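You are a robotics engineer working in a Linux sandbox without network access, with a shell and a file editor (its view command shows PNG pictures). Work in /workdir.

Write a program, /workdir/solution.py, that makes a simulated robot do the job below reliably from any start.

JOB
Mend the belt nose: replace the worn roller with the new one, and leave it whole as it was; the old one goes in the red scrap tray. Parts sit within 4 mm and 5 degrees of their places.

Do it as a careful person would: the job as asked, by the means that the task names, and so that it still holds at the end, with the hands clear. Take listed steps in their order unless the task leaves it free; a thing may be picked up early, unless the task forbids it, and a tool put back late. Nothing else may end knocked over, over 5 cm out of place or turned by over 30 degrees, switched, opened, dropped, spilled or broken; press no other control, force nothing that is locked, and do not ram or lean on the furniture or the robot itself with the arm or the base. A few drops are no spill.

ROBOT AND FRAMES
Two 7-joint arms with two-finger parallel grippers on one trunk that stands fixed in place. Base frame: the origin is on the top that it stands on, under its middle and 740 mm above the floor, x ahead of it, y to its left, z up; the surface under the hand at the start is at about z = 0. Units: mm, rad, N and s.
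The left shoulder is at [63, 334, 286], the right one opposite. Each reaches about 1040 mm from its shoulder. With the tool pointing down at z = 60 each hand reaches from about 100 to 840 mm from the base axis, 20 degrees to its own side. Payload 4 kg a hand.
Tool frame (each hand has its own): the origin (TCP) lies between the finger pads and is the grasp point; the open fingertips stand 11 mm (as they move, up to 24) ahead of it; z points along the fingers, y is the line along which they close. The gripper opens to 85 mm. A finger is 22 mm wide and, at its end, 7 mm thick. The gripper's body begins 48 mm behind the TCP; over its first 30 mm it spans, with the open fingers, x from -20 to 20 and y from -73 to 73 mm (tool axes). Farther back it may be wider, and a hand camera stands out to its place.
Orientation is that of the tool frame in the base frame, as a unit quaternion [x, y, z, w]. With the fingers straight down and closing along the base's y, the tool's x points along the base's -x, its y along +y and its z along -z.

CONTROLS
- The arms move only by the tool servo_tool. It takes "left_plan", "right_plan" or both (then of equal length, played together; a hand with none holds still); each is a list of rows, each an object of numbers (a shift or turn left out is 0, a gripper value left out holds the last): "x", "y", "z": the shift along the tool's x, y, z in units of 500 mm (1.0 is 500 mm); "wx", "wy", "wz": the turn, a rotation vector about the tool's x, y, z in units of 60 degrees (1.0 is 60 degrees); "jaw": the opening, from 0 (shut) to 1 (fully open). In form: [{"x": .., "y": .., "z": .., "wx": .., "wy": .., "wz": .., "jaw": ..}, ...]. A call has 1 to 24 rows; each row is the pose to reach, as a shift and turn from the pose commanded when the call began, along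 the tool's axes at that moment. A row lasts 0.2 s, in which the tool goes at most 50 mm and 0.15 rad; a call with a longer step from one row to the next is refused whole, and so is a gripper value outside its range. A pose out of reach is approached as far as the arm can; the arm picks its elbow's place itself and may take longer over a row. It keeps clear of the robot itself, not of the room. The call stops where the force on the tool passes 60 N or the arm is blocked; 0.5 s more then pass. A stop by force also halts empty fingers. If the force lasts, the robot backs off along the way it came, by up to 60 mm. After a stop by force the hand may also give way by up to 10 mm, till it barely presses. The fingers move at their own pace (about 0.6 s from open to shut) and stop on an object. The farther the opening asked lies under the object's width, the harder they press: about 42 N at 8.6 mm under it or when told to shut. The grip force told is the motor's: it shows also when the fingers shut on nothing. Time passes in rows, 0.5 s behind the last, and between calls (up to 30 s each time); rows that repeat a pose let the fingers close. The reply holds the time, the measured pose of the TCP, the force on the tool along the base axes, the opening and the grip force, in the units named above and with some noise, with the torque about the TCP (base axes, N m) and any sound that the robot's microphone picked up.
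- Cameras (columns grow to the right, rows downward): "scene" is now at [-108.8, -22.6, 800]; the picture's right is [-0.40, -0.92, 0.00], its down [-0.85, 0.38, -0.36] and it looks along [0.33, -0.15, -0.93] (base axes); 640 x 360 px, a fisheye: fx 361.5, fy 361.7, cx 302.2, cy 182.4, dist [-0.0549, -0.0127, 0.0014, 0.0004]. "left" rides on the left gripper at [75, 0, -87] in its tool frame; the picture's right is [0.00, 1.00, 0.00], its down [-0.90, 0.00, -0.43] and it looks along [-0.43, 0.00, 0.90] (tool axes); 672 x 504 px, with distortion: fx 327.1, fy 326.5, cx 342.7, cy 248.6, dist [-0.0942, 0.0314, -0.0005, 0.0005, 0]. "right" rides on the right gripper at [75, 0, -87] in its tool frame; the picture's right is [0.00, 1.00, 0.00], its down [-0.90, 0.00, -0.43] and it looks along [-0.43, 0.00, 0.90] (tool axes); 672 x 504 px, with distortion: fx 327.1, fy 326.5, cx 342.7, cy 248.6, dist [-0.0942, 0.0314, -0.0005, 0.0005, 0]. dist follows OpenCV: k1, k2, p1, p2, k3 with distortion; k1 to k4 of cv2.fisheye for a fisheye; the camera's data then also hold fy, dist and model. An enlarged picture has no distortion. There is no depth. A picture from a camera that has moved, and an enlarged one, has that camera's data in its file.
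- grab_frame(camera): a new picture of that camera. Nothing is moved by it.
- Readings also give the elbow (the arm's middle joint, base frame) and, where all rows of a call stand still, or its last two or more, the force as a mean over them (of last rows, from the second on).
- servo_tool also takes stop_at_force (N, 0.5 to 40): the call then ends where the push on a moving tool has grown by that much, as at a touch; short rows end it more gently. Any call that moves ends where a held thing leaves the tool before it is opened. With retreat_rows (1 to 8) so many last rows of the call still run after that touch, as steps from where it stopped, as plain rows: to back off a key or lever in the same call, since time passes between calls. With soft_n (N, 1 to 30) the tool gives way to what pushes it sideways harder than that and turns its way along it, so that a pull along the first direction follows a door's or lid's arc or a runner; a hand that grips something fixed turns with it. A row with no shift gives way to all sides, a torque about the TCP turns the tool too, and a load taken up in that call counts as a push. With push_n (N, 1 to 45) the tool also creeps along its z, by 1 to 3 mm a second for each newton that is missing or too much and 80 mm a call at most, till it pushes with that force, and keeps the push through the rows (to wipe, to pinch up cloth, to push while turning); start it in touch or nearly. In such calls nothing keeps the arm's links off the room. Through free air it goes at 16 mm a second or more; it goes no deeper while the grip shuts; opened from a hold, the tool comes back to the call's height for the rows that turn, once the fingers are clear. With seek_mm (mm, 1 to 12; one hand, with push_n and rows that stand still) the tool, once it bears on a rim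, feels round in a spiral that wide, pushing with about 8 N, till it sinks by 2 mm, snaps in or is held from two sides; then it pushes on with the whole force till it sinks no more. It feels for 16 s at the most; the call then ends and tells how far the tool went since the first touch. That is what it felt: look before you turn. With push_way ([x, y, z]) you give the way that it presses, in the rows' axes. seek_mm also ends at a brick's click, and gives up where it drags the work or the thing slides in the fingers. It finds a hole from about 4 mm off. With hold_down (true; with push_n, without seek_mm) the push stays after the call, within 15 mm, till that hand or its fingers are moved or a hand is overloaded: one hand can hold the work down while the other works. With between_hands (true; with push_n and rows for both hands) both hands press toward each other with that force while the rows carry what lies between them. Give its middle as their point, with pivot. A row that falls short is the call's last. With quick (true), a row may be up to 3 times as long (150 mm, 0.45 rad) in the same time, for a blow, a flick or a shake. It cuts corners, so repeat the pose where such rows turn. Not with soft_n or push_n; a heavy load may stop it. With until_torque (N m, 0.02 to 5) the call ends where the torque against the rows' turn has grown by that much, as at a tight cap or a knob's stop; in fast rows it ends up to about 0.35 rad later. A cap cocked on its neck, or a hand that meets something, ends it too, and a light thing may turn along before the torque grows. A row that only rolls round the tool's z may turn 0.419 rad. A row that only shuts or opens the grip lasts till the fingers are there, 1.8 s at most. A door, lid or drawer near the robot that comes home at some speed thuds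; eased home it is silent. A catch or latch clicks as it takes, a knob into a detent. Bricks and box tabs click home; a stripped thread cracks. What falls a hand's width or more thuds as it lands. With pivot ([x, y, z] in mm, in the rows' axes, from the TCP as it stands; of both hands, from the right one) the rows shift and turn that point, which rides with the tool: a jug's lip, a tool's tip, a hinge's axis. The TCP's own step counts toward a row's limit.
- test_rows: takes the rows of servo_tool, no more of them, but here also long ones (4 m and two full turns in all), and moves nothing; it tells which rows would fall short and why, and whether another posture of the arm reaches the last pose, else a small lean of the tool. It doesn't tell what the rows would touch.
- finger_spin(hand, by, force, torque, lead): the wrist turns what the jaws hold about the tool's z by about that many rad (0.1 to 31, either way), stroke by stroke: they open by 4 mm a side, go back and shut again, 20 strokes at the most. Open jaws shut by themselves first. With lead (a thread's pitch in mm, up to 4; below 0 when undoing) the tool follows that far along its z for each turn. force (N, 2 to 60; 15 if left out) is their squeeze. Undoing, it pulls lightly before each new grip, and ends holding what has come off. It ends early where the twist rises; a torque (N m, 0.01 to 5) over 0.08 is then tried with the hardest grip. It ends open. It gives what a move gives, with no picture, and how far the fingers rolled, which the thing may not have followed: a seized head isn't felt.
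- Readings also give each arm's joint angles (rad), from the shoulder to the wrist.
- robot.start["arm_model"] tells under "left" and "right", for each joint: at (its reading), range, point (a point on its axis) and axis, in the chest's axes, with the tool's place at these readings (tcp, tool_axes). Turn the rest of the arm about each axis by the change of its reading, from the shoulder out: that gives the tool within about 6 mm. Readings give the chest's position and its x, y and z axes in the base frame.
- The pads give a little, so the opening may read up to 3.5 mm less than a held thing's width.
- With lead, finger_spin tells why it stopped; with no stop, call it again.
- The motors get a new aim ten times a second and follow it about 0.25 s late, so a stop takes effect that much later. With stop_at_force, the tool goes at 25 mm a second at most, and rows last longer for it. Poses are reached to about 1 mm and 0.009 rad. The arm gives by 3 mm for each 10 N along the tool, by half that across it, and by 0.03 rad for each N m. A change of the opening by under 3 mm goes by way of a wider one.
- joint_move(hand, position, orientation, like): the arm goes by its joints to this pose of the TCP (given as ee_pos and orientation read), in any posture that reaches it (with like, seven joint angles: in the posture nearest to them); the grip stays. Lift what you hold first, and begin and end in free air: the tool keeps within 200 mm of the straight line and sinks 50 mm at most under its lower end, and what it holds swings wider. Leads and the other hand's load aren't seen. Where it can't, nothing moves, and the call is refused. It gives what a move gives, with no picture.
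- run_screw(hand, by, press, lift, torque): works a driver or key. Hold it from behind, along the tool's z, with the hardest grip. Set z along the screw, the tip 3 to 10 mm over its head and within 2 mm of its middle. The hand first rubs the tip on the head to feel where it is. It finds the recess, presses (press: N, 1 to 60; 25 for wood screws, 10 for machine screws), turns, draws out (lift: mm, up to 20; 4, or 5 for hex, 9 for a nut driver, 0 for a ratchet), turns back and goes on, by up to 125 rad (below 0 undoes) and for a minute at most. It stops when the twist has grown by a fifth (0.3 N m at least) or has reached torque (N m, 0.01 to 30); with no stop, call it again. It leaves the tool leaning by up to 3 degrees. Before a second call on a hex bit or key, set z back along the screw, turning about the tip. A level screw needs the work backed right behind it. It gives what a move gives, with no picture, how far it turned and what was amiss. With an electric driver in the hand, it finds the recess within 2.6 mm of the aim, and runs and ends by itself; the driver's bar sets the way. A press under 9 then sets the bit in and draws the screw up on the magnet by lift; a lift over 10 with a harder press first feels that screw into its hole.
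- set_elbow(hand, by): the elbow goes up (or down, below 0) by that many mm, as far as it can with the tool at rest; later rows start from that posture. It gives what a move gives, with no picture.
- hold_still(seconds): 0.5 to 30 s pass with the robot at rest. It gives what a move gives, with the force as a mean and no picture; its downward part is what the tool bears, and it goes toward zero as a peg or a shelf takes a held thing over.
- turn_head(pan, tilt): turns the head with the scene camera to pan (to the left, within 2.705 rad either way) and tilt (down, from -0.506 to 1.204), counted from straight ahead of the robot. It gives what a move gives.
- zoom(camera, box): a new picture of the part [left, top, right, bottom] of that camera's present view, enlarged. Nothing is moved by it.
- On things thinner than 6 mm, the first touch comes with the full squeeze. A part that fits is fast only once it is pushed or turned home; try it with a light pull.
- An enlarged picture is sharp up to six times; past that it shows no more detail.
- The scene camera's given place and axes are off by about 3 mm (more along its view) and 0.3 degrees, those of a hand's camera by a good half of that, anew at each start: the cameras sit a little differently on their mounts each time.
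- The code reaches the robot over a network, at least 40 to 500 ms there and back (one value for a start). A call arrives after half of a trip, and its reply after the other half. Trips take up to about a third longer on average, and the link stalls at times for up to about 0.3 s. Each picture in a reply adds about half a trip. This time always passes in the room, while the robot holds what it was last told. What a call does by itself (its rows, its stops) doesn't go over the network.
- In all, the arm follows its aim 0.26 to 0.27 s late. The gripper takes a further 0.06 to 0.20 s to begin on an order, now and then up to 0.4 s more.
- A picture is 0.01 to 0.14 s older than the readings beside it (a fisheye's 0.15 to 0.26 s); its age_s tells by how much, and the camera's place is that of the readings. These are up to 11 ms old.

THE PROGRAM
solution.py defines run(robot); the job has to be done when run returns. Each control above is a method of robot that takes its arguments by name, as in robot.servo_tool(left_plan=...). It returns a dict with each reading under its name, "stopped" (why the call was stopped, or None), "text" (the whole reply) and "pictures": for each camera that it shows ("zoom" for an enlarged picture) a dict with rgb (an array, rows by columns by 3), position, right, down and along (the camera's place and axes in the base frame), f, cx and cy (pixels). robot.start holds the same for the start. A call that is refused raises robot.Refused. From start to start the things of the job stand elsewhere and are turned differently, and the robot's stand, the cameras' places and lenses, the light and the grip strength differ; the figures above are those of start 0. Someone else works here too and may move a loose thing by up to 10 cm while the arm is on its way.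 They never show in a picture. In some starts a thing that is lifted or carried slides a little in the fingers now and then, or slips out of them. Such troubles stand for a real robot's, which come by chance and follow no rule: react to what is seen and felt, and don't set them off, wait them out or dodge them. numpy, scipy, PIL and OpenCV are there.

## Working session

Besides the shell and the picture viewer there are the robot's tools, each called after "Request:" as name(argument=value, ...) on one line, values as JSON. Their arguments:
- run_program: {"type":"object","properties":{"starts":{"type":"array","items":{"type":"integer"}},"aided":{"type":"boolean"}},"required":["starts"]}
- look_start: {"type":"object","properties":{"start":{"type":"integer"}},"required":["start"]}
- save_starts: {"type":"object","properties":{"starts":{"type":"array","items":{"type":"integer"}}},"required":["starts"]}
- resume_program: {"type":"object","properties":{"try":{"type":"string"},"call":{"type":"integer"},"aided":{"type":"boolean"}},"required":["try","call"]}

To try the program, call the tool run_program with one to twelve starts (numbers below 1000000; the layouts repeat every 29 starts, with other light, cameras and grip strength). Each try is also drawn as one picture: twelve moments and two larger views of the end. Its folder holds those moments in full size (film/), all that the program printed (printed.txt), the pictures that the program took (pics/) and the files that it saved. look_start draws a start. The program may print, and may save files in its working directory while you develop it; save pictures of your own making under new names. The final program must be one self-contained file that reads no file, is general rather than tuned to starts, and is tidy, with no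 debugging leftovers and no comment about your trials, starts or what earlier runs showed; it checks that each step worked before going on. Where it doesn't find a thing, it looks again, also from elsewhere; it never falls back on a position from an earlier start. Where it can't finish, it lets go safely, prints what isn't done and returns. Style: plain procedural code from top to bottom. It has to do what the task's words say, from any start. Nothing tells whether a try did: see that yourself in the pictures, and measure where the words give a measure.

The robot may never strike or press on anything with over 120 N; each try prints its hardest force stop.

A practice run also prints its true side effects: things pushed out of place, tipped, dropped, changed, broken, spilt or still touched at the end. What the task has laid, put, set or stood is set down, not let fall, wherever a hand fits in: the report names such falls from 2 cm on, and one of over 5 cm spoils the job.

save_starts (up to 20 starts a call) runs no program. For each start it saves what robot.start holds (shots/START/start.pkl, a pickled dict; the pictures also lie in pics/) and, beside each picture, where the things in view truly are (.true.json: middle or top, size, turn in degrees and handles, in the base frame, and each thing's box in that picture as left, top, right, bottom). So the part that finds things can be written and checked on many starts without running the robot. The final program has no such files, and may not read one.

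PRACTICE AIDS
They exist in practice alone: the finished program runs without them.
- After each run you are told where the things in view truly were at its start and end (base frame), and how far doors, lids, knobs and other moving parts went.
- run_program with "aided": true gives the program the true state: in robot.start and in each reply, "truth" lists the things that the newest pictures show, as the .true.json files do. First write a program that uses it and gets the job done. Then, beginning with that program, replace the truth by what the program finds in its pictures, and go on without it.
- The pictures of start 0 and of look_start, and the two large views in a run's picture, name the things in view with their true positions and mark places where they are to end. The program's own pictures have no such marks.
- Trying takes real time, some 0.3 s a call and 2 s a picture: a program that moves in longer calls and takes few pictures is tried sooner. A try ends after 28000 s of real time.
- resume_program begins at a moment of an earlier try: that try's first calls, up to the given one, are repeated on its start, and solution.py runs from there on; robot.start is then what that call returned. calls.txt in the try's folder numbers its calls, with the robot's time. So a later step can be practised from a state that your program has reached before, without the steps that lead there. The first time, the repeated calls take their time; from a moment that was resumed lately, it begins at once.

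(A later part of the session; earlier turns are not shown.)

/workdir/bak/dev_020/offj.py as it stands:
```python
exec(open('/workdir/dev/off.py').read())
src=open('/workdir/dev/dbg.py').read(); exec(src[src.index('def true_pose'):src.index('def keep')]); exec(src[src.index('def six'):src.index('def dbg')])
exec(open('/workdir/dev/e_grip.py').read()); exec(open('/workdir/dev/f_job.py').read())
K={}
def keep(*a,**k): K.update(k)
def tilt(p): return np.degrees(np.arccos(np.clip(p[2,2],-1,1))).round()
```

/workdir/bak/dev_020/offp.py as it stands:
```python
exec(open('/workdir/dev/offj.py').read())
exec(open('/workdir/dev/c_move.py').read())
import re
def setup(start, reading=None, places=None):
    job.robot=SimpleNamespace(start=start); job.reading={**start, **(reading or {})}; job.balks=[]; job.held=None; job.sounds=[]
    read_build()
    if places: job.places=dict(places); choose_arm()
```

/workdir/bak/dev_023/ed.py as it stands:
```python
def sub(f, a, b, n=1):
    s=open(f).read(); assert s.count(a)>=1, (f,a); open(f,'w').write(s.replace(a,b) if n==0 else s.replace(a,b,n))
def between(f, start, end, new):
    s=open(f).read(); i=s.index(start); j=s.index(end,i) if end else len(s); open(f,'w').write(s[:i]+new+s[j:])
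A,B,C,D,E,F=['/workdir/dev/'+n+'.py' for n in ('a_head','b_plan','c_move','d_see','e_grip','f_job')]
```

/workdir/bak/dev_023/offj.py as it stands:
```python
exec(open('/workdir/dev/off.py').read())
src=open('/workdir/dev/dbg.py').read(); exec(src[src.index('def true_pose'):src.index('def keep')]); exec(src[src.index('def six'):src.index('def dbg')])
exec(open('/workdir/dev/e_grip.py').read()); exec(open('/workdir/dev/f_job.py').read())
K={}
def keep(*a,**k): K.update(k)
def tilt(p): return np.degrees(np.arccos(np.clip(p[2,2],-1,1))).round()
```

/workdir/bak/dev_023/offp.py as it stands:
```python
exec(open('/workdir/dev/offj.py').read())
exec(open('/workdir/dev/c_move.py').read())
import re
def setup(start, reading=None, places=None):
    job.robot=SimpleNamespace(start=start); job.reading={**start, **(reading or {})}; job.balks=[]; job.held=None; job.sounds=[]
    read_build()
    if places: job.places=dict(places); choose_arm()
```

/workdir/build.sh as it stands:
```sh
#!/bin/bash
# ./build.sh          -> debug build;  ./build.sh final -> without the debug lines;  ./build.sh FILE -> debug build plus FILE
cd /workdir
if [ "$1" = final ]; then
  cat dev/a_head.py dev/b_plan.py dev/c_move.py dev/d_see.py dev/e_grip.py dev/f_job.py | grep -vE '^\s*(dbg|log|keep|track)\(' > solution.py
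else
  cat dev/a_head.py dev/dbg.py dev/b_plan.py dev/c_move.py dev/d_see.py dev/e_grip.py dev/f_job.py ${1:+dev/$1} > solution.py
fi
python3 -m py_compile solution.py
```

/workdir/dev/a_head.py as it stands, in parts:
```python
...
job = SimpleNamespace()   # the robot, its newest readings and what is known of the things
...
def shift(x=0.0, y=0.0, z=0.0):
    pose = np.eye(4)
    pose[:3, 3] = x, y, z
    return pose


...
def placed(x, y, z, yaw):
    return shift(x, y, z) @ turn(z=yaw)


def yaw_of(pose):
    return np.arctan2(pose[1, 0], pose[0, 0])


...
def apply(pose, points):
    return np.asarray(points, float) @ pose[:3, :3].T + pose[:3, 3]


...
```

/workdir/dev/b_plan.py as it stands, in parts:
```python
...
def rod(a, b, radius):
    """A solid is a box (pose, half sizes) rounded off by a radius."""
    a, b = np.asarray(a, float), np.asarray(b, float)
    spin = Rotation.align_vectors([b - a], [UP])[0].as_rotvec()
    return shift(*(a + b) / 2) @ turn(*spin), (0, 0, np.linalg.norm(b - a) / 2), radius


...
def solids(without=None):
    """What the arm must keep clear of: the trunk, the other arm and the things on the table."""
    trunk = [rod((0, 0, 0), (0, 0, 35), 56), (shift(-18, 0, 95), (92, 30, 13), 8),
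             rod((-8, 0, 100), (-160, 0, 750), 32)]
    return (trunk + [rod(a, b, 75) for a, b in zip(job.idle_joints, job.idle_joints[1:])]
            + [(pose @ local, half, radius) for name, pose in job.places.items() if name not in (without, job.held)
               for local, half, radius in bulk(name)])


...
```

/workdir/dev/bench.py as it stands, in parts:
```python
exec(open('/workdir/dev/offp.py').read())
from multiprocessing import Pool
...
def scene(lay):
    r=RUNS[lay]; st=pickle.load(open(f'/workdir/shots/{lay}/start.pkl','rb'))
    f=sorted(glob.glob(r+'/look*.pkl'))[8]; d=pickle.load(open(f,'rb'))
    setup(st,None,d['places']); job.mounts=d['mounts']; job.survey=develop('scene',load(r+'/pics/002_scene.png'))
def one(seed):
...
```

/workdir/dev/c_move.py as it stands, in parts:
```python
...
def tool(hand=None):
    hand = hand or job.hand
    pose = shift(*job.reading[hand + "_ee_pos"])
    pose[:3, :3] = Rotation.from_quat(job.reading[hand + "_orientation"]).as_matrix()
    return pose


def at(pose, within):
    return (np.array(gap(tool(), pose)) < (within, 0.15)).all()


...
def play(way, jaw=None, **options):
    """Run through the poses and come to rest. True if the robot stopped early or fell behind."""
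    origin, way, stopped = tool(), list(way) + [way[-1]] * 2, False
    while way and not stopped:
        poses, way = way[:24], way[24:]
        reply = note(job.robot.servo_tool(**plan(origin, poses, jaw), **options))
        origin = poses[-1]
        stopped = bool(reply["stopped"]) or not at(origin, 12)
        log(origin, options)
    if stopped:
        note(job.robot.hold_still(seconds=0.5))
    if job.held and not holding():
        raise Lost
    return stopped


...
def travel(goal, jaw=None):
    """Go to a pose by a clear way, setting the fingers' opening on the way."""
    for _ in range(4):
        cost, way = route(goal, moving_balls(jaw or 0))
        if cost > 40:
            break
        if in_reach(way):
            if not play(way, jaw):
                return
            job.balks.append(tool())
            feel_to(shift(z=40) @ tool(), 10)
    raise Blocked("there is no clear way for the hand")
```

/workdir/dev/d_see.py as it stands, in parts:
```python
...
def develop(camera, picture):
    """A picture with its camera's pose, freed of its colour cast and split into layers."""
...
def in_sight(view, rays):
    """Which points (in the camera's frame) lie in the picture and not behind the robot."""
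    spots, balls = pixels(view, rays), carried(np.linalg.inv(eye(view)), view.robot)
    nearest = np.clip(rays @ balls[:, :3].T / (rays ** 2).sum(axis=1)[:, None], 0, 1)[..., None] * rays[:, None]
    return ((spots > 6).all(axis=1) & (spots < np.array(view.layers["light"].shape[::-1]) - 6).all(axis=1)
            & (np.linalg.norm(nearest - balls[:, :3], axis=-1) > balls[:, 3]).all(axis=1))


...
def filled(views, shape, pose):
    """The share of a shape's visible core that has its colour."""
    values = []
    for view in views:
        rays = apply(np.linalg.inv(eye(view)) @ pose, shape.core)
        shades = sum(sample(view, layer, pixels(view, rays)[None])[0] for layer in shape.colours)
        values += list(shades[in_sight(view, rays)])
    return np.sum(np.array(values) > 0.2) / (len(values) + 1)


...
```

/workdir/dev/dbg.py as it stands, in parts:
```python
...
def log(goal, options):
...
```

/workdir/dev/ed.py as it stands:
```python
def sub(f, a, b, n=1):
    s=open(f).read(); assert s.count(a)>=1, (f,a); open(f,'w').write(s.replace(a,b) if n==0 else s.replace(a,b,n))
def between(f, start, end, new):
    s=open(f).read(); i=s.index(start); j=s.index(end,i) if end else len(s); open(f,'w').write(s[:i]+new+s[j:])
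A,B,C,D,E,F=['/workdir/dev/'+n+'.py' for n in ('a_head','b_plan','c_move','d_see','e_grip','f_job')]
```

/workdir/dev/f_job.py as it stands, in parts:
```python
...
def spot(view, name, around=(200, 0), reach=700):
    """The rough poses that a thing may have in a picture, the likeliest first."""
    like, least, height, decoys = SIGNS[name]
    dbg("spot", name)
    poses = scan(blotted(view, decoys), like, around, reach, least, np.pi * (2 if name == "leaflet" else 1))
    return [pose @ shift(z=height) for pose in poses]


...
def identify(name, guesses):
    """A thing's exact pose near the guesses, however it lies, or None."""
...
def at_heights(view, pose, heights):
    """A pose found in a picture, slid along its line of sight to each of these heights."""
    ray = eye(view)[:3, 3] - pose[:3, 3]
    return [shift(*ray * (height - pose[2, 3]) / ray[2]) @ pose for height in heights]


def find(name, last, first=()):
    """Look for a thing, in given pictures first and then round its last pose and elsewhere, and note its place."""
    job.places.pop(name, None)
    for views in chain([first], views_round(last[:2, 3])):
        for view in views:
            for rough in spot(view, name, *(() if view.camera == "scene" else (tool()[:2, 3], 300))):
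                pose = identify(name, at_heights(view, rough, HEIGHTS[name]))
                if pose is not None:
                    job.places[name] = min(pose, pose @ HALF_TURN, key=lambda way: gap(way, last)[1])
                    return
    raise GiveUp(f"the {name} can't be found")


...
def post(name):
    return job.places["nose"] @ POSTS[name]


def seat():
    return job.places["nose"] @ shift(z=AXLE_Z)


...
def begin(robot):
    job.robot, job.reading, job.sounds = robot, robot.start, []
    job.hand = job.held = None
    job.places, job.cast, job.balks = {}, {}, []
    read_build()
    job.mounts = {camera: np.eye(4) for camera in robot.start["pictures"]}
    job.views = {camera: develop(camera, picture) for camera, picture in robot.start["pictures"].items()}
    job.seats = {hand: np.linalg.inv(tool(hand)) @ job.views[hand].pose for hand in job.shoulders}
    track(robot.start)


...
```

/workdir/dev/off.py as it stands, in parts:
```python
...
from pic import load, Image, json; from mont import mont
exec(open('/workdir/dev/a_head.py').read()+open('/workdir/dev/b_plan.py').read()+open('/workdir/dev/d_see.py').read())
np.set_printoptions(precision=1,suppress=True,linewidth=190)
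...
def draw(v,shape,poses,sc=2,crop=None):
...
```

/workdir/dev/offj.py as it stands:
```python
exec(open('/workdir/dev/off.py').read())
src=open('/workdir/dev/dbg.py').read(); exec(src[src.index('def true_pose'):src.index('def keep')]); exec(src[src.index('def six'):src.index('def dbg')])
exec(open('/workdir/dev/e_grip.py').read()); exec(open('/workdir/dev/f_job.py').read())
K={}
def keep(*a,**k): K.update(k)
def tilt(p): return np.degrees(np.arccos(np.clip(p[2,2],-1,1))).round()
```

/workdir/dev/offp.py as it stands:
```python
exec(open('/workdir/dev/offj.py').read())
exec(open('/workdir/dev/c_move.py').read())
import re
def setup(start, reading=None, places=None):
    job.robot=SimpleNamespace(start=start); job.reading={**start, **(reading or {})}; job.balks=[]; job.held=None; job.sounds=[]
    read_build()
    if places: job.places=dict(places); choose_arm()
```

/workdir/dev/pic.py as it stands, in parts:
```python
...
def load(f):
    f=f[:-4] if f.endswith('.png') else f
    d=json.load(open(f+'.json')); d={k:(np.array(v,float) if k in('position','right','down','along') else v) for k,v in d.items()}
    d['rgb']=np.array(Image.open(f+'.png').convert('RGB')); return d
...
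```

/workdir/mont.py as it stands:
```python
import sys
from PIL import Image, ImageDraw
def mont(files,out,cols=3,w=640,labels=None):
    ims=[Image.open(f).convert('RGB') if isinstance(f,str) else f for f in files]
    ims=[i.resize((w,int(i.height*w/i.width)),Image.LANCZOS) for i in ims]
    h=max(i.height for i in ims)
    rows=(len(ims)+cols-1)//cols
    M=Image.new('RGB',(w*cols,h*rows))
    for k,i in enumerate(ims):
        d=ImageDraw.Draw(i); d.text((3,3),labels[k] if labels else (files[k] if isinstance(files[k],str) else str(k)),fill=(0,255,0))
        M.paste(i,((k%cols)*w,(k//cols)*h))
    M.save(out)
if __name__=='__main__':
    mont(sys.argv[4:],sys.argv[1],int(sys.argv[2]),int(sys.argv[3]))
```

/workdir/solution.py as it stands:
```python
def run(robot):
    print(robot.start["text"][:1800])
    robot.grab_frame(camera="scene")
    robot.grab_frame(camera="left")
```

Request:
resume_program(try="027_start112", call=88)

```text
start 112: the program ran to its end; ended at 207 s after 2 calls; force stops 0; side effects: none; picture: runs/029_start112/film.png
truly, at the start (base frame, mm): new roller middle [229.0, 527.0, 18.0], turned 60.0 degrees; keeper clip middle [281.0, 401.0, 71.0], turned -135.0 degrees; keeper clip middle [94.0, 214.0, 71.0], turned -135.0 degrees; worn roller middle [187.0, 308.0, 40.0], turned -135.0 degrees; red scrap tray top [66.0, 126.0, 4.0], turned -135.0 degrees; leaflet middle [420.0, 35.0, 133.0], turned -137.0 degrees
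truly, at the end (base frame, mm): new roller middle [229.0, 527.0, 18.0], turned 60.0 degrees; keeper clip middle [362.0, 322.0, 17.0], turned -150.0 degrees; keeper clip middle [214.0, 173.0, 17.0], turned -90.0 degrees; worn roller middle [66.0, 125.0, 22.0], turned 135.0 degrees; red scrap tray top [66.0, 126.0, 4.0], turned -135.0 degrees; leaflet middle [420.0, 35.0, 133.0], turned -137.0 degrees; scrap tray middle [66.0, 126.0, 15.0], turned -135.0 degrees
time: 206.5
left_ee_pos: [83.7, 255.1, 294.8]
left_orientation: [0.77, -0.483, -0.263, -0.323]
left_force: [-0.3, 0.3, -0.2]
left_wrist_torque: [0.02, 0.02, -0.01]
left_gripper_width: 48.1
left_grip_force: 0.1
left_joint angles: [1.019, 0.202, -0.44, 2.089, 0.052, 1.73, -0.387]
left_elbow: [108.6, 262.4, 697.8]
left hand out of reach, approached as far as the arm can: row 9 (row 9: the arm would meet the robot's body; short by 13.0 mm and 0.035 rad)
right_ee_pos: [376.0, 9.3, 342.5]
right_orientation: [0.0, 1.0, 0.0, 0.0]
right_force: [0.4, -0.2, 0.3]
right_wrist_torque: [0.01, 0.0, 0.0]
right_gripper_width: 85.0
right_grip_force: 0.1
right_joint angles: [0.827, 0.367, 0.014, 1.29, -0.005, 1.485, 2.328]
right_elbow: [167.8, -223.7, 679.7]
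left joints allow a turn about the tool's z of: [0.0, -0.524]
chest position: [-0.0, 0.1, 285.9]
chest axes: [[1.0, 0.0, 0.0], [0.0, 1.0, 0.0], [0.0, 0.0, 1.0]]
head pan, tilt: [0.002, 1.199]
```

Request:
resume_program(try="027_start112", call=93)

```text
start 112: the program ran to its end; ended at 223 s after 2 calls; force stops 1, the hardest at 65 N; side effects: none; picture: runs/030_start112/film.png
truly, at the start (base frame, mm): new roller middle [229.0, 527.0, 18.0], turned 60.0 degrees; keeper clip middle [281.0, 401.0, 71.0], turned -135.0 degrees; keeper clip middle [94.0, 214.0, 71.0], turned -135.0 degrees; worn roller middle [187.0, 308.0, 40.0], turned -135.0 degrees; red scrap tray top [66.0, 126.0, 4.0], turned -135.0 degrees; leaflet middle [420.0, 35.0, 133.0], turned -137.0 degrees
truly, at the end (base frame, mm): new roller middle [229.0, 527.0, 18.0], turned 60.0 degrees; keeper clip middle [362.0, 322.0, 17.0], turned -150.0 degrees; keeper clip middle [214.0, 173.0, 17.0], turned -90.0 degrees; worn roller middle [66.0, 125.0, 22.0], turned 135.0 degrees; red scrap tray top [66.0, 126.0, 4.0], turned -135.0 degrees; leaflet middle [420.0, 35.0, 133.0], turned -137.0 degrees
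time: 222.8
left_ee_pos: [706.9, 119.4, 175.4]
left_orientation: [0.917, 0.143, 0.044, 0.371]
left_force: [-4.9, 2.3, -0.7]
left_wrist_torque: [0.02, -0.04, -0.05]
left_gripper_width: 55.7
left_grip_force: 0.1
left_joint angles: [0.068, 0.86, 0.126, 1.251, -1.0, 1.061, 0.227]
left_elbow: [379.6, 313.4, 557.8]
right_ee_pos: [376.0, 8.8, 342.6]
right_orientation: [0.0, 1.0, 0.0, 0.0]
right_force: [0.5, 0.0, 0.3]
right_wrist_torque: [-0.01, 0.01, 0.0]
right_gripper_width: 85.0
right_grip_force: 0.1
right_joint angles: [0.827, 0.365, 0.014, 1.292, -0.005, 1.485, 2.328]
right_elbow: [167.8, -223.7, 679.7]
left joints allow a turn about the tool's z of: [4.014, -3.316]
chest position: [-0.0, 0.0, 285.9]
chest axes: [[1.0, -0.0002, 0.0], [0.0002, 1.0, 0.0], [0.0, 0.0, 1.0]]
head pan, tilt: [0.002, 1.199]
stops so far: 1, the hardest at 65 N
stopped in row 19 (left hand): the force on the tool passed its limit at 65 N (the readings are from after the stop); the commanded pose is now the measured one
```

```bash
cd /workdir && ./build.sh && ls runs/030_start112/pics runs/029_start112/pics | grep png | tr '\n' ' '; python3 - <<'EOF'
import sys,glob; sys.path.insert(0,'/workdir')
from mont import mont
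from PIL import Image
fs=sorted(glob.glob('runs/030_start112/pics/*.png'))[-2:]+['runs/027_start112/pics/%s.png'%n for n in ('005_zoom','007_zoom','009_left','010_left')]
mont([Image.open(f).convert('RGB') for f in fs],'/tmp/m1.png',3,520,[f[-22:] for f in fs])
EOF
```

```text
111_scene.png 112_left.png 119_scene.png 120_left.png 
```

View /tmp/m1.png

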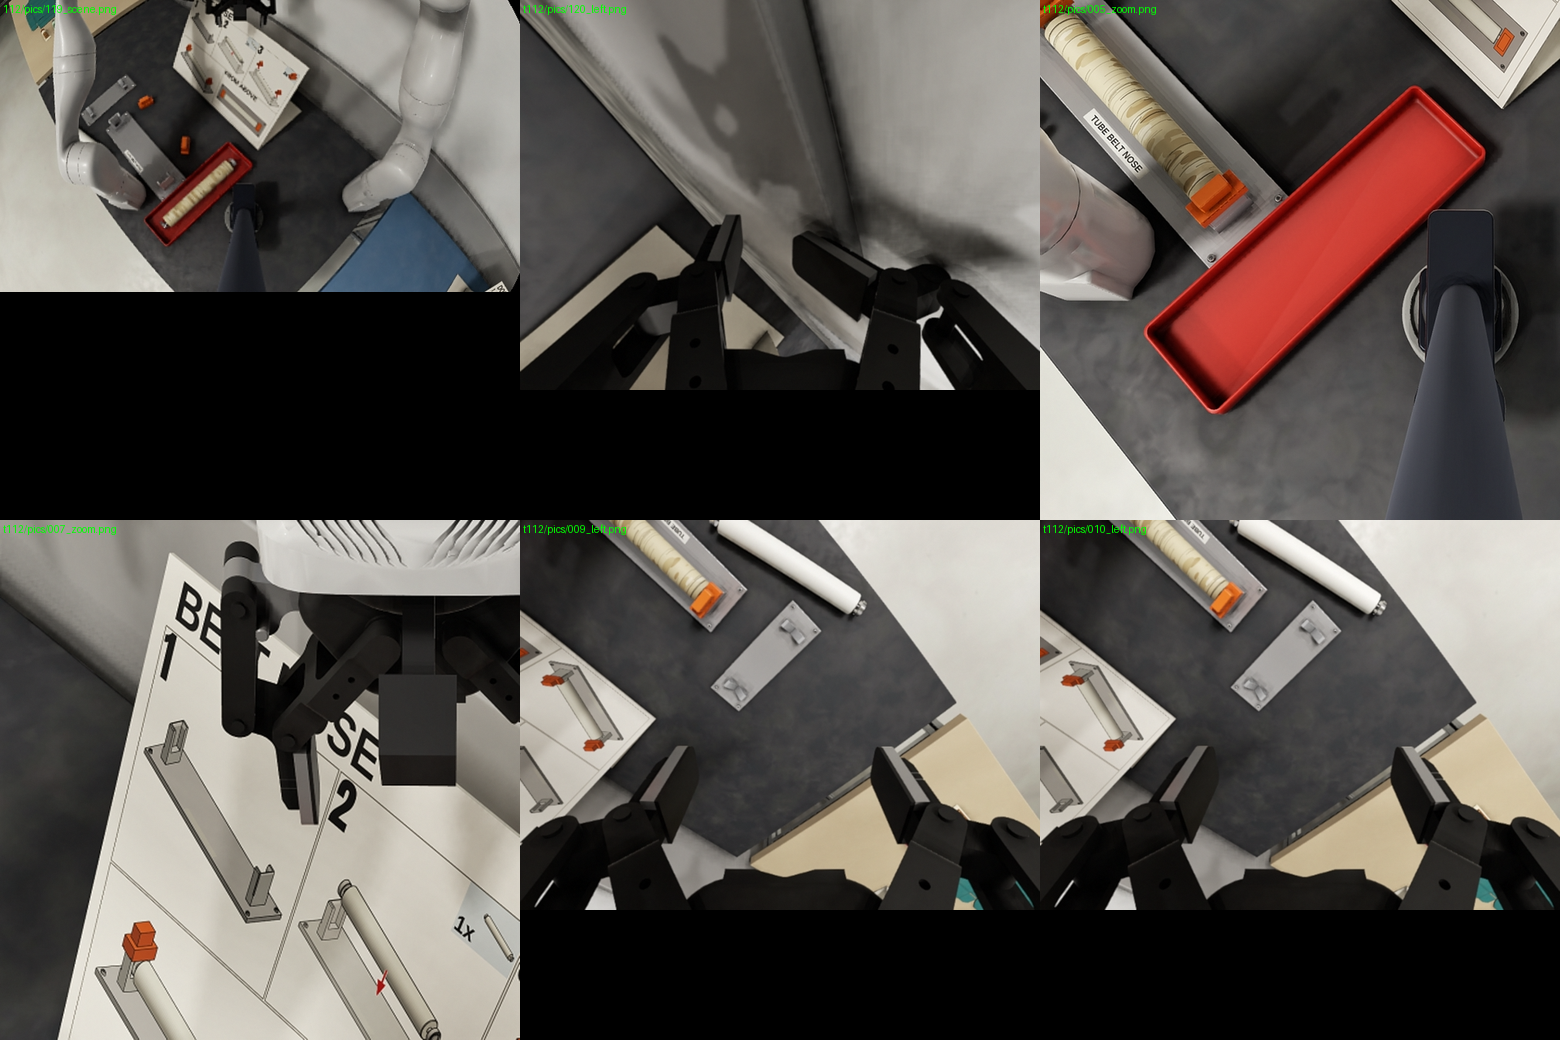

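```bash
cd /workdir && cat > dev/e7.py <<'EOF'
exec(open('/workdir/dev/offp.py').read())
def dbg(*a): print(re.sub(r'\s+',' ',' '.join(map(str,a)))[:200])
def keep(tag,views,**k): print('  fit',k['pose'][:3,3],np.degrees(yaw_of(k['pose'])).round(),(k['support']*100).round(),round(k['fill'],2),k['taken']); ims.append(draw(views[-1],SHAPES[NEW],[k['pose']],1))
st=pickle.load(open('/workdir/shots/112/start.pkl','rb')); r='/workdir/runs/027_start112/pics/'
setup(st,None,{'nose':placed(187.4,307.6,0,np.radians(45))}); job.places.update({WORN: seat(), **{clip: post(clip) for clip in CLIPS}})
exec(open('/workdir/dev/b_plan.py').read())
job.survey=develop('scene',load(r+'002_scene.png')); ims=[]
job.places['leaflet']=spot(job.survey,'leaflet')[0]
R=spot(job.survey,NEW); H=develop('left',load(r+'010_left.png'))
ims.append(draw(job.survey,SHAPES[NEW],R,1)); ims.append(draw(job.survey,SHAPES['leaflet'],[job.places['leaflet']],1))
for k,rough in enumerate(R):
    V=[develop('scene',load(r+'007_zoom.png')),H] if k==0 else [H]
    pictures=lambda *a: V
    identify(NEW,at_heights(job.survey,rough,HEIGHTS[NEW]))
mont(ims,'/tmp/m1.png',3,520,['']*len(ims))
EOF
echo
```

```text
(no output)
```

Request:
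save_starts(starts=[112])

```text
shots/112: start.pkl, pics/000_scene.true.json, pics/000_right.true.json, pics/000_left.true.json
```

```bash
cd /workdir && OMP_NUM_THREADS=1 python3 dev/e7.py
```

```text
spot leaflet
peak scene [415.7 41.5] 44.0
peak scene [358.6 -25.4] 152.0
peak scene [239.1 60.6] 144.0
spot new roller
peak scene [830.5 128.3] 176.0
peak scene [892.4 -76.5] 176.0
peak scene [242.8 553.2] 64.0
  fit [798.3 123.7  39.5] 178.0 [13. 12. 11.] 0.62 False
  fit [810.1 126.9  46.6] -174.0 [25. 23. 22.] 0.48 False
  fit [869.6 -81.8  17.3] 179.0 [60. 67. 51.] 0.6 False
  fit [843.  -73.8  39. ] 176.0 [80. 73. 67.] 0.58 False
  fit [225.5 520.3  40.6] 60.0 [94. 90. 85.] 0.98 True
```

View /tmp/m1.png

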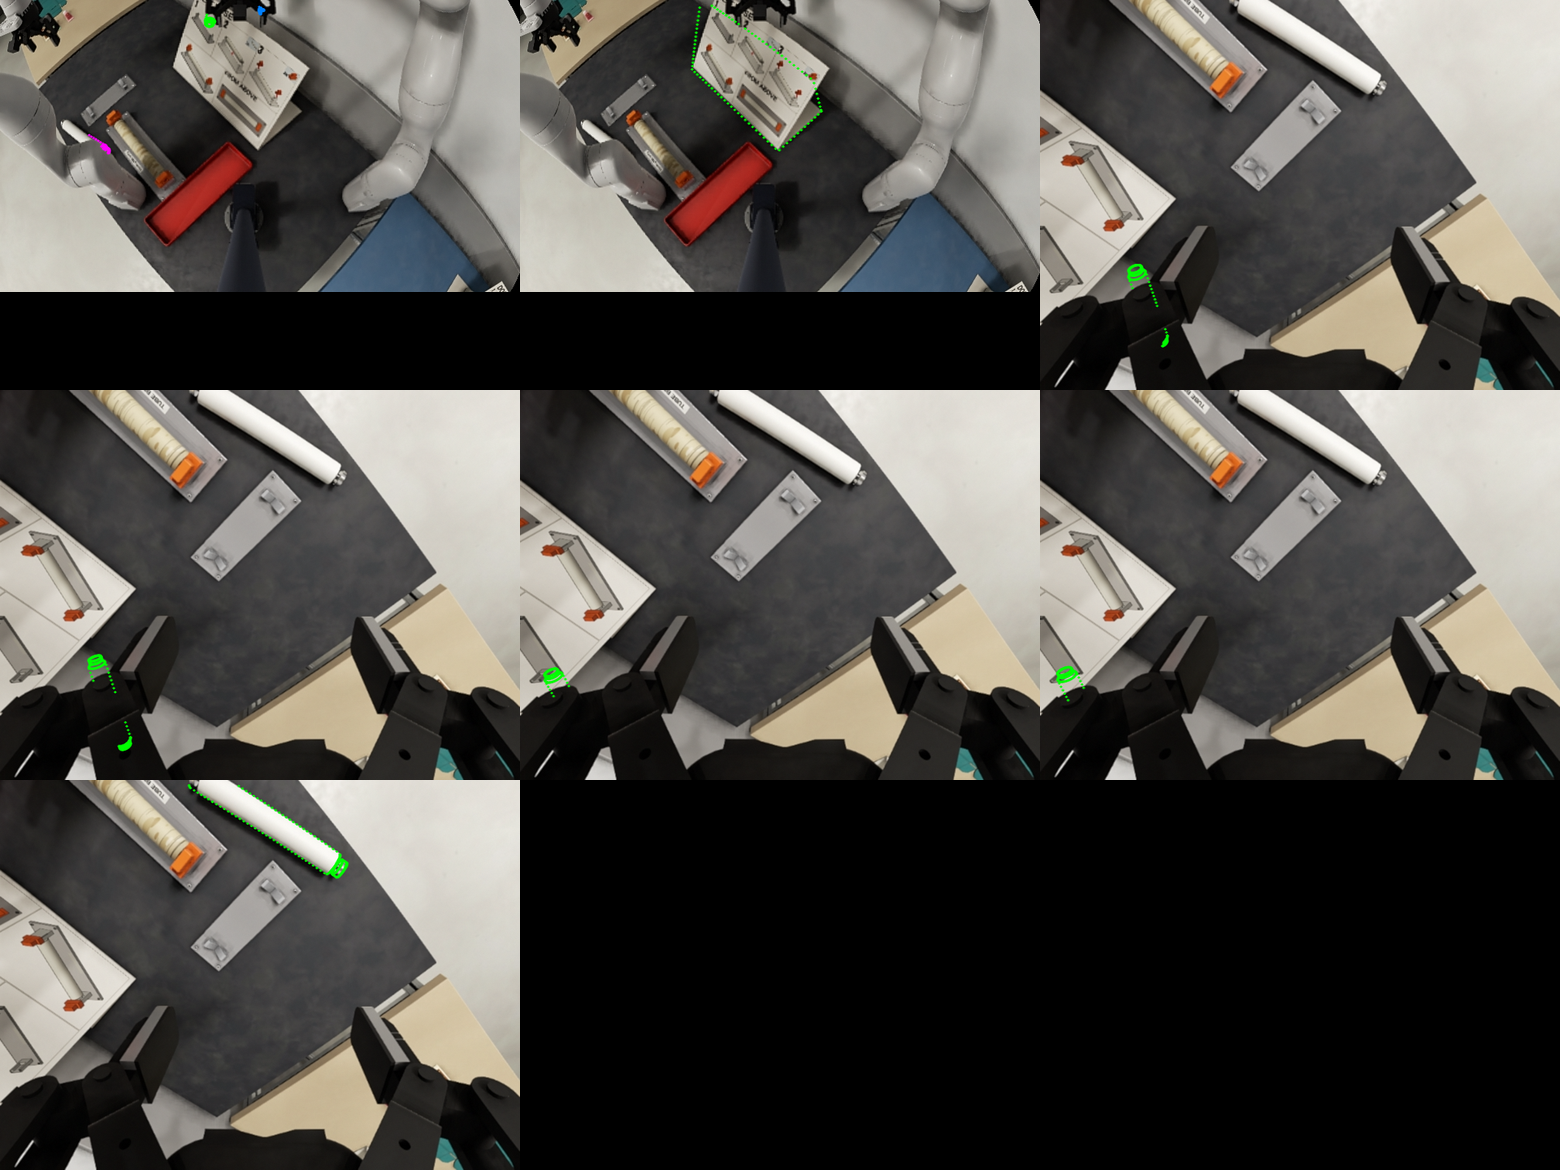

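```bash
cd /workdir && cat > dev/tvis.py <<'EOF'
exec(open('/workdir/dev/offj.py').read())
from multiprocessing import Pool
import collections
def one(run):
    out=[]
    for f in sorted(glob.glob(f'/workdir/runs/{run}/look*.pkl')):
        d=pickle.load(open(f,'rb'))
        if not d.get('taken'): continue
        job.mounts=d['mounts']; n=0; S=SHAPES[d['name']]
        for s in d['views']:
            lens=s['lens']; shape=cv2.imdecode(lens['rgb'],cv2.IMREAD_REDUCED_GRAYSCALE_2).shape
            P=shift(*lens['position']); P[:3,:3]=np.column_stack([lens[a] for a in('right','down','along')])
            v=SimpleNamespace(camera=s['camera'],pose=P,lens=lens,robot=s['robot'],layers={'light':np.zeros((shape[0]*2,shape[1]*2))})
            n+=in_sight(v,apply(np.linalg.inv(eye(v))@d['pose'],S.core)).sum()
        out.append((d['name'][-6:]+(' held' if d['held']==d['name'] else ''),round(n/len(S.core),2),round(d['fill'],2),f.split('runs/')[1][:19]))
    return out
runs=[r.split('/')[-1] for p in sys.argv[1].split(',') for r in sorted(glob.glob('/workdir/runs/'+p+'*'))]
R=[o for x in Pool(2).imap(one,runs) for o in x]
G=collections.defaultdict(list)
for o in R: G[o[0]].append((float(o[1]),float(o[2]),o[3]))
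for k,v in G.items(): print(k,len(v),sorted(v)[:4])
EOF
OMP_NUM_THREADS=1 python3 dev/tvis.py 020,023,024,025,028
```

```text
r clip 424 [(1.0, 0.94, '024_start263/look15'), (1.0, 0.94, '024_start268/look30'), (1.0, 1.0, '024_start261/look01'), (1.0, 1.0, '024_start261/look02')]
tray 74 [(0.35, 0.93, '024_start271/look24'), (0.42, 0.94, '024_start264/look21'), (0.42, 0.94, '025_start290/look21'), (0.45, 0.95, '025_start275/look18')]
roller 133 [(0.83, 0.98, '028_start112/look28'), (0.9, 0.98, '028_start112/look09'), (0.97, 0.98, '025_start274/look23'), (0.98, 0.98, '024_start269/look26')]
r clip held 101 [(1.0, 1.0, '024_start263/look16'), (1.0, 1.0, '024_start267/look40'), (1.0, 1.0, '025_start292/look14'), (1.12, 1.0, '024_start270/look36')]
roller held 49 [(1.17, 0.94, '024_start271/look23'), (1.22, 0.95, '025_start275/look17'), (1.25, 0.93, '024_start262/look20'), (1.25, 0.95, '025_start294/look20')]
```

```bash
cd /workdir && python3 - <<'EOF'
exec(open('dev/ed.py').read())
sub(D,'''    """The share of a shape's visible core that has its colour."""''','''    """The share of a shape's visible core that has its colour; a mere sliver in sight counts for little."""''')
sub(D,"/ (len(values) + 1)","/ max(len(values), 0.4 * len(shape.core))")
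sub(F,'''            for rough in spot(view, name, *(() if view.camera == "scene" else (tool()[:2, 3], 300))):
''','''            around, reach = (last, 400) if view.camera == "scene" else (tool(), 300)
            for rough in spot(view, name, around[:2, 3], reach):
''')
sub(B,'''    return (trunk + [rod(a, b, 75)''','''    return (trunk + job.bumps + [rod(a, b, 75)''')
sub(B,"the trunk, the other arm and the things on the table.","the trunk, what it has run into, the other arm and the things on the table.")
sub(F,"    job.places, job.cast, job.balks = {}, {}, []\n","    job.places, job.cast, job.balks, job.bumps = {}, {}, [], []\n")
sub(C,'''        log(origin, options)
''','''        log(origin, options)
        if "force on the tool passed" in (reply["stopped"] or ""):
            ahead = way_on = poses[-1][:3, 3] - tool()[:3, 3]
''')
sub(C,'''        if "force on the tool passed" in (reply["stopped"] or ""):
            ahead = way_on = poses[-1][:3, 3] - tool()[:3, 3]
''','')
sub(C,'''            job.balks.append(tool())
            feel_to''','''            job.balks.append(tool())
            if "passed its limit" in job.stop:
                ahead = goal[:3, 3] - tool()[:3, 3]
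                job.bumps.append((shift(*tool()[:3, 3] + 150 * ahead / np.linalg.norm(ahead)), 0, 125))
            feel_to''')
sub(C,'''        origin = poses[-1]
        stopped = bool(reply["stopped"]) or not at(origin, 12)
''','''        origin, job.stop = poses[-1], reply["stopped"] or ""
        stopped = bool(job.stop) or not at(origin, 12)
''')
sub(C,'''    """Go to a pose by a clear way, setting the fingers' opening on the way."""''','''    """Go to a pose by a clear way, setting the fingers' opening on the way. What is run into is avoided after."""''')
sub('dev/offp.py',"job.balks=[];","job.balks=[]; job.bumps=[];")
EOF
./build.sh final; awk 'length>120{print FNR": "length}' solution.py; grep -n -A5 'def solids' solution.py; OMP_NUM_THREADS=1 python3 dev/e7.py | tail -5; cat dev/tsurvey.py | cut -c1-220; ls shots | wc -l
```

```text
211:def solids(without=None):
212-    """What the arm must keep clear of: the trunk, what it has run into, the other arm and the things on the table."""
213-    trunk = [rod((0, 0, 0), (0, 0, 35), 56), (shift(-18, 0, 95), (92, 30, 13), 8),
214-             rod((-8, 0, 100), (-160, 0, 750), 32)]
215-    return (trunk + job.bumps + [rod(a, b, 75) for a, b in zip(job.idle_joints, job.idle_joints[1:])]
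216-            + [(pose @ local, half, radius) for name, pose in job.places.items() if name not in (without, job.held)
  fit [798.3 123.7  39.5] 178.0 [13. 12. 11.] 0.64 False
  fit [810.1 126.9  46.6] -174.0 [25. 23. 22.] 0.5 False
  fit [869.6 -81.8  17.3] 179.0 [60. 67. 51.] 0.38 False
  fit [843.  -73.8  39. ] 176.0 [80. 73. 67.] 0.46 False
  fit [225.5 520.3  40.6] 60.0 [94. 90. 85.] 1.0 True
exec(open('/workdir/dev/off.py').read())
ims=[];bs=[]
for f in sys.argv[1:]:
    p=load(f); v=develop('scene',p); tr=json.load(open(f.split('/pics')[0]+'/truth.json'))
    im=cv2.resize(p['rgb'],None,fx=2,fy=2,interpolation=cv2.INTER_CUBIC); out=f[5:16]; t0=time.time(); P={}
    for name,fn,per,half,z in (('worn roller',like_nose,np.pi,(158,46),6),('scrap tray',like_tray,np.pi,TRAY,30),('new roller',like_new_roller,np.pi,(118,18),24),('leaflet',like_leaflet,2*np.pi,LEAFLET[:2],0),('cradle',l
        if name=='cradle':
            paint_over(v,'bare',.5,apply(P['worn roller'],block(158,46,0,20))); paint_over(v,'bare',.5,apply(P['scrap tray'],TRAY_SHAPE[1][0])); paint_over(v,'bare',.5,apply(P['new roller']@shift(z=24),drum(-TIP,TIP,20))
            pose,s=scan(v,fn,P['new roller'][:2,3],250)
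        else: pose,s=scan(v,fn,period=per)
        P[name]=pose
        c=project(v,apply(pose,[(a*half[0],b*half[1],z) for a,b in((1,1),(1,-1),(-1,-1),(-1,1))]))
        cv2.polylines(im,[np.int32(c*2)],True,(0,255,0),1)
        t=[t for t in tr if t['name']==name]
        out+=f' |{name[:4]} {s:.2f} '+(f"{pose[:2,3]-t[0]['centre'][:2]} {wrap(np.degrees(yaw_of(pose))-t[0]['yaw'],90):.0f}" if t else f'{pose[:2,3]} {np.degrees(yaw_of(pose)):.0f}')
    print(out,round(time.time()-t0,1)); ims.append(Image.fromarray(im)); bs.append(Image.fromarray(np.uint8(v.layers['bare']*255)).convert('RGB'))
mont(ims,'/tmp/m1.png',3,640); mont(bs,'/tmp/m2.png',4,400)
16
```

```bash
cd /workdir && python3 - <<'EOF'
exec(open('dev/ed.py').read())
sub(D,"0.4 * len(shape.core))","max(shape.needed) * len(shape.core))")
sub(B,"What the arm must keep clear of: the trunk, what it has run into, the other arm and the things on the table.","What the arm keeps clear of: the trunk, what it has run into, the other arm and the things on the table.")
EOF
OMP_NUM_THREADS=1 python3 dev/e7.py | tail -3; sed -i "/print('  J'/d" dev/dbg.py; ./build.sh && echo ok
```

```text
  fit [904.  -75.6  17.4] 175.0 [73. 68. 61.] 0.0 False
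  fit [843.  -73.8  39. ] 176.0 [80. 73. 67.] 0.28 False
  fit [225.5 520.3  40.6] 60.0 [94. 90. 85.] 1.0 True
ok
```

Request:
run_program(starts=[170,199,228,257,286,315,344,373], aided=true)

```text
start 170: the program ran to its end; ended at 332 s after 162 calls; force stops 0; side effects: none; picture: runs/032_start170/film.png
truly, at the start (base frame, mm): new roller middle [229.0, 527.0, 18.0], turned 60.0 degrees; keeper clip middle [281.0, 401.0, 71.0], turned -135.0 degrees; keeper clip middle [94.0, 214.0, 71.0], turned -135.0 degrees; worn roller middle [187.0, 308.0, 40.0], turned -135.0 degrees; red scrap tray top [66.0, 126.0, 4.0], turned -135.0 degrees; leaflet middle [420.0, 35.0, 133.0], turned -137.0 degrees; scrap tray middle [66.0, 126.0, 15.0], turned -135.0 degrees
truly, at the end (base frame, mm): new roller middle [187.0, 307.0, 40.0], turned 45.0 degrees; keeper clip middle [281.0, 401.0, 71.0], turned -135.0 degrees; keeper clip middle [94.0, 214.0, 71.0], turned -135.0 degrees; worn roller middle [66.0, 126.0, 22.0], turned 135.0 degrees; red scrap tray top [66.0, 126.0, 4.0], turned -135.0 degrees; leaflet middle [420.0, 35.0, 133.0], turned -137.0 degrees; scrap tray middle [66.0, 126.0, 15.0], turned -135.0 degrees
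The belt nose is mended and the worn roller is in the scrap tray.

start 199: the program ran to its end; ended at 336 s after 160 calls; force stops 0; side effects: none; picture: runs/032_start199/film.png
truly, at the start (base frame, mm): new roller middle [229.0, 527.0, 18.0], turned 60.0 degrees; keeper clip middle [281.0, 401.0, 71.0], turned -135.0 degrees; keeper clip middle [94.0, 214.0, 71.0], turned -135.0 degrees; worn roller middle [187.0, 308.0, 40.0], turned -135.0 degrees; red scrap tray top [66.0, 126.0, 4.0], turned -135.0 degrees; leaflet middle [420.0, 35.0, 133.0], turned -137.0 degrees; scrap tray middle [66.0, 126.0, 15.0], turned -135.0 degrees
truly, at the end (base frame, mm): new roller middle [187.0, 307.0, 40.0], turned 45.0 degrees; keeper clip middle [281.0, 401.0, 71.0], turned -135.0 degrees; keeper clip middle [94.0, 214.0, 71.0], turned -135.0 degrees; worn roller middle [66.0, 125.0, 22.0], turned 135.0 degrees; red scrap tray top [66.0, 126.0, 4.0], turned -135.0 degrees; leaflet middle [420.0, 35.0, 133.0], turned -137.0 degrees; scrap tray middle [66.0, 126.0, 15.0], turned -135.0 degrees
The belt nose is mended and the worn roller is in the scrap tray.

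start 228: the program ran to its end; ended at 331 s after 164 calls; force stops 0; side effects: none; picture: runs/032_start228/film.png
truly, at the start (base frame, mm): new roller middle [229.0, 527.0, 18.0], turned 60.0 degrees; keeper clip middle [281.0, 401.0, 71.0], turned -135.0 degrees; keeper clip middle [94.0, 214.0, 71.0], turned -135.0 degrees; worn roller middle [187.0, 308.0, 40.0], turned -135.0 degrees; red scrap tray top [66.0, 126.0, 4.0], turned -135.0 degrees; leaflet middle [420.0, 35.0, 133.0], turned -137.0 degrees; scrap tray middle [66.0, 126.0, 15.0], turned -135.0 degrees
truly, at the end (base frame, mm): new roller middle [188.0, 308.0, 40.0], turned 45.0 degrees; keeper clip middle [281.0, 401.0, 71.0], turned -135.0 degrees; keeper clip middle [94.0, 214.0, 71.0], turned -135.0 degrees; worn roller middle [65.0, 125.0, 22.0], turned 135.0 degrees; red scrap tray top [66.0, 126.0, 4.0], turned -135.0 degrees; leaflet middle [420.0, 35.0, 133.0], turned -137.0 degrees; scrap tray middle [66.0, 126.0, 15.0], turned -135.0 degrees
The belt nose is mended and the worn roller is in the scrap tray.

start 257: the program ran to its end; ended at 465 s after 214 calls; force stops 0; side effects: none; picture: runs/032_start257/film.png
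truly, at the start (base frame, mm): new roller middle [229.0, 527.0, 18.0], turned 60.0 degrees; keeper clip middle [281.0, 401.0, 71.0], turned -135.0 degrees; keeper clip middle [94.0, 214.0, 71.0], turned -135.0 degrees; worn roller middle [187.0, 308.0, 40.0], turned -135.0 degrees; red scrap tray top [66.0, 126.0, 4.0], turned -135.0 degrees; leaflet middle [420.0, 35.0, 133.0], turned -137.0 degrees; scrap tray middle [66.0, 126.0, 15.0], turned -135.0 degrees
truly, at the end (base frame, mm): new roller middle [187.0, 307.0, 40.0], turned 45.0 degrees; keeper clip middle [281.0, 401.0, 71.0], turned -135.0 degrees; keeper clip middle [94.0, 214.0, 71.0], turned -135.0 degrees; worn roller middle [66.0, 126.0, 22.0], turned 135.0 degrees; red scrap tray top [66.0, 126.0, 4.0], turned -135.0 degrees; leaflet middle [420.0, 35.0, 133.0], turned -137.0 degrees; scrap tray middle [66.0, 126.0, 15.0], turned -135.0 degrees
The belt nose is mended and the worn roller is in the scrap tray.

start 286: the program ran to its end; ended at 362 s after 180 calls; force stops 0; side effects: none; picture: runs/032_start286/film.png
truly, at the start (base frame, mm): new roller middle [229.0, 527.0, 18.0], turned 60.0 degrees; keeper clip middle [281.0, 401.0, 71.0], turned -135.0 degrees; keeper clip middle [94.0, 214.0, 71.0], turned -135.0 degrees; worn roller middle [187.0, 308.0, 40.0], turned -135.0 degrees; red scrap tray top [66.0, 126.0, 4.0], turned -135.0 degrees; leaflet middle [420.0, 35.0, 133.0], turned -137.0 degrees; scrap tray middle [66.0, 126.0, 15.0], turned -135.0 degrees
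truly, at the end (base frame, mm): new roller middle [188.0, 307.0, 40.0], turned 45.0 degrees; keeper clip middle [281.0, 401.0, 71.0], turned -135.0 degrees; keeper clip middle [94.0, 214.0, 71.0], turned -135.0 degrees; worn roller middle [67.0, 127.0, 22.0], turned 135.0 degrees; red scrap tray top [66.0, 126.0, 4.0], turned -135.0 degrees; leaflet middle [420.0, 35.0, 133.0], turned -137.0 degrees; scrap tray middle [66.0, 126.0, 15.0], turned -135.0 degrees
The belt nose is mended and the worn roller is in the scrap tray.

start 315: the program ran to its end; ended at 331 s after 162 calls; force stops 0; side effects: none; picture: runs/032_start315/film.png
truly, at the start (base frame, mm): new roller middle [229.0, 527.0, 18.0], turned 60.0 degrees; keeper clip middle [281.0, 401.0, 71.0], turned -135.0 degrees; keeper clip middle [94.0, 214.0, 71.0], turned -135.0 degrees; worn roller middle [187.0, 308.0, 40.0], turned -135.0 degrees; red scrap tray top [66.0, 126.0, 4.0], turned -135.0 degrees; leaflet middle [420.0, 35.0, 133.0], turned -137.0 degrees; scrap tray middle [66.0, 126.0, 15.0], turned -135.0 degrees
truly, at the end (base frame, mm): new roller middle [188.0, 308.0, 40.0], turned 45.0 degrees; keeper clip middle [281.0, 401.0, 71.0], turned -135.0 degrees; keeper clip middle [94.0, 214.0, 71.0], turned -135.0 degrees; worn roller middle [64.0, 125.0, 22.0], turned 135.0 degrees; red scrap tray top [66.0, 126.0, 4.0], turned -135.0 degrees; leaflet middle [420.0, 35.0, 133.0], turned -137.0 degrees; scrap tray middle [66.0, 126.0, 15.0], turned -135.0 degrees
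The belt nose is mended and the worn roller is in the scrap tray.

start 344: the program ran to its end; ended at 322 s after 174 calls; force stops 0; side effects: none; picture: runs/032_start344/film.png
truly, at the start (base frame, mm): new roller middle [229.0, 527.0, 18.0], turned 60.0 degrees; keeper clip middle [281.0, 401.0, 71.0], turned -135.0 degrees; keeper clip middle [94.0, 214.0, 71.0], turned -135.0 degrees; worn roller middle [187.0, 308.0, 40.0], turned -135.0 degrees; red scrap tray top [66.0, 126.0, 4.0], turned -135.0 degrees; leaflet middle [420.0, 35.0, 133.0], turned -137.0 degrees
truly, at the end (base frame, mm): new roller middle [188.0, 307.0, 40.0], turned 45.0 degrees; keeper clip middle [281.0, 401.0, 71.0], turned -135.0 degrees; keeper clip middle [94.0, 214.0, 71.0], turned -135.0 degrees; worn roller middle [66.0, 125.0, 22.0], turned 135.0 degrees; red scrap tray top [66.0, 126.0, 4.0], turned -135.0 degrees; leaflet middle [420.0, 35.0, 133.0], turned -137.0 degrees
The belt nose is mended and the worn roller is in the scrap tray.

start 373: the program ran to its end; ended at 322 s after 170 calls; force stops 0; side effects: none; picture: runs/032_start373/film.png
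truly, at the start (base frame, mm): new roller middle [229.0, 527.0, 18.0], turned 60.0 degrees; keeper clip middle [281.0, 401.0, 71.0], turned -135.0 degrees; keeper clip middle [94.0, 214.0, 71.0], turned -135.0 degrees; worn roller middle [187.0, 308.0, 40.0], turned -135.0 degrees; red scrap tray top [66.0, 126.0, 4.0], turned -135.0 degrees; leaflet middle [420.0, 35.0, 133.0], turned -137.0 degrees; scrap tray middle [66.0, 126.0, 15.0], turned -135.0 degrees
truly, at the end (base frame, mm): new roller middle [189.0, 308.0, 40.0], turned 45.0 degrees; keeper clip middle [281.0, 401.0, 71.0], turned -135.0 degrees; keeper clip middle [94.0, 214.0, 71.0], turned -135.0 degrees; worn roller middle [65.0, 126.0, 22.0], turned 135.0 degrees; red scrap tray top [66.0, 126.0, 4.0], turned -135.0 degrees; leaflet middle [420.0, 35.0, 133.0], turned -137.0 degrees; scrap tray middle [66.0, 126.0, 15.0], turned -135.0 degrees
The belt nose is mended and the worn roller is in the scrap tray.
```

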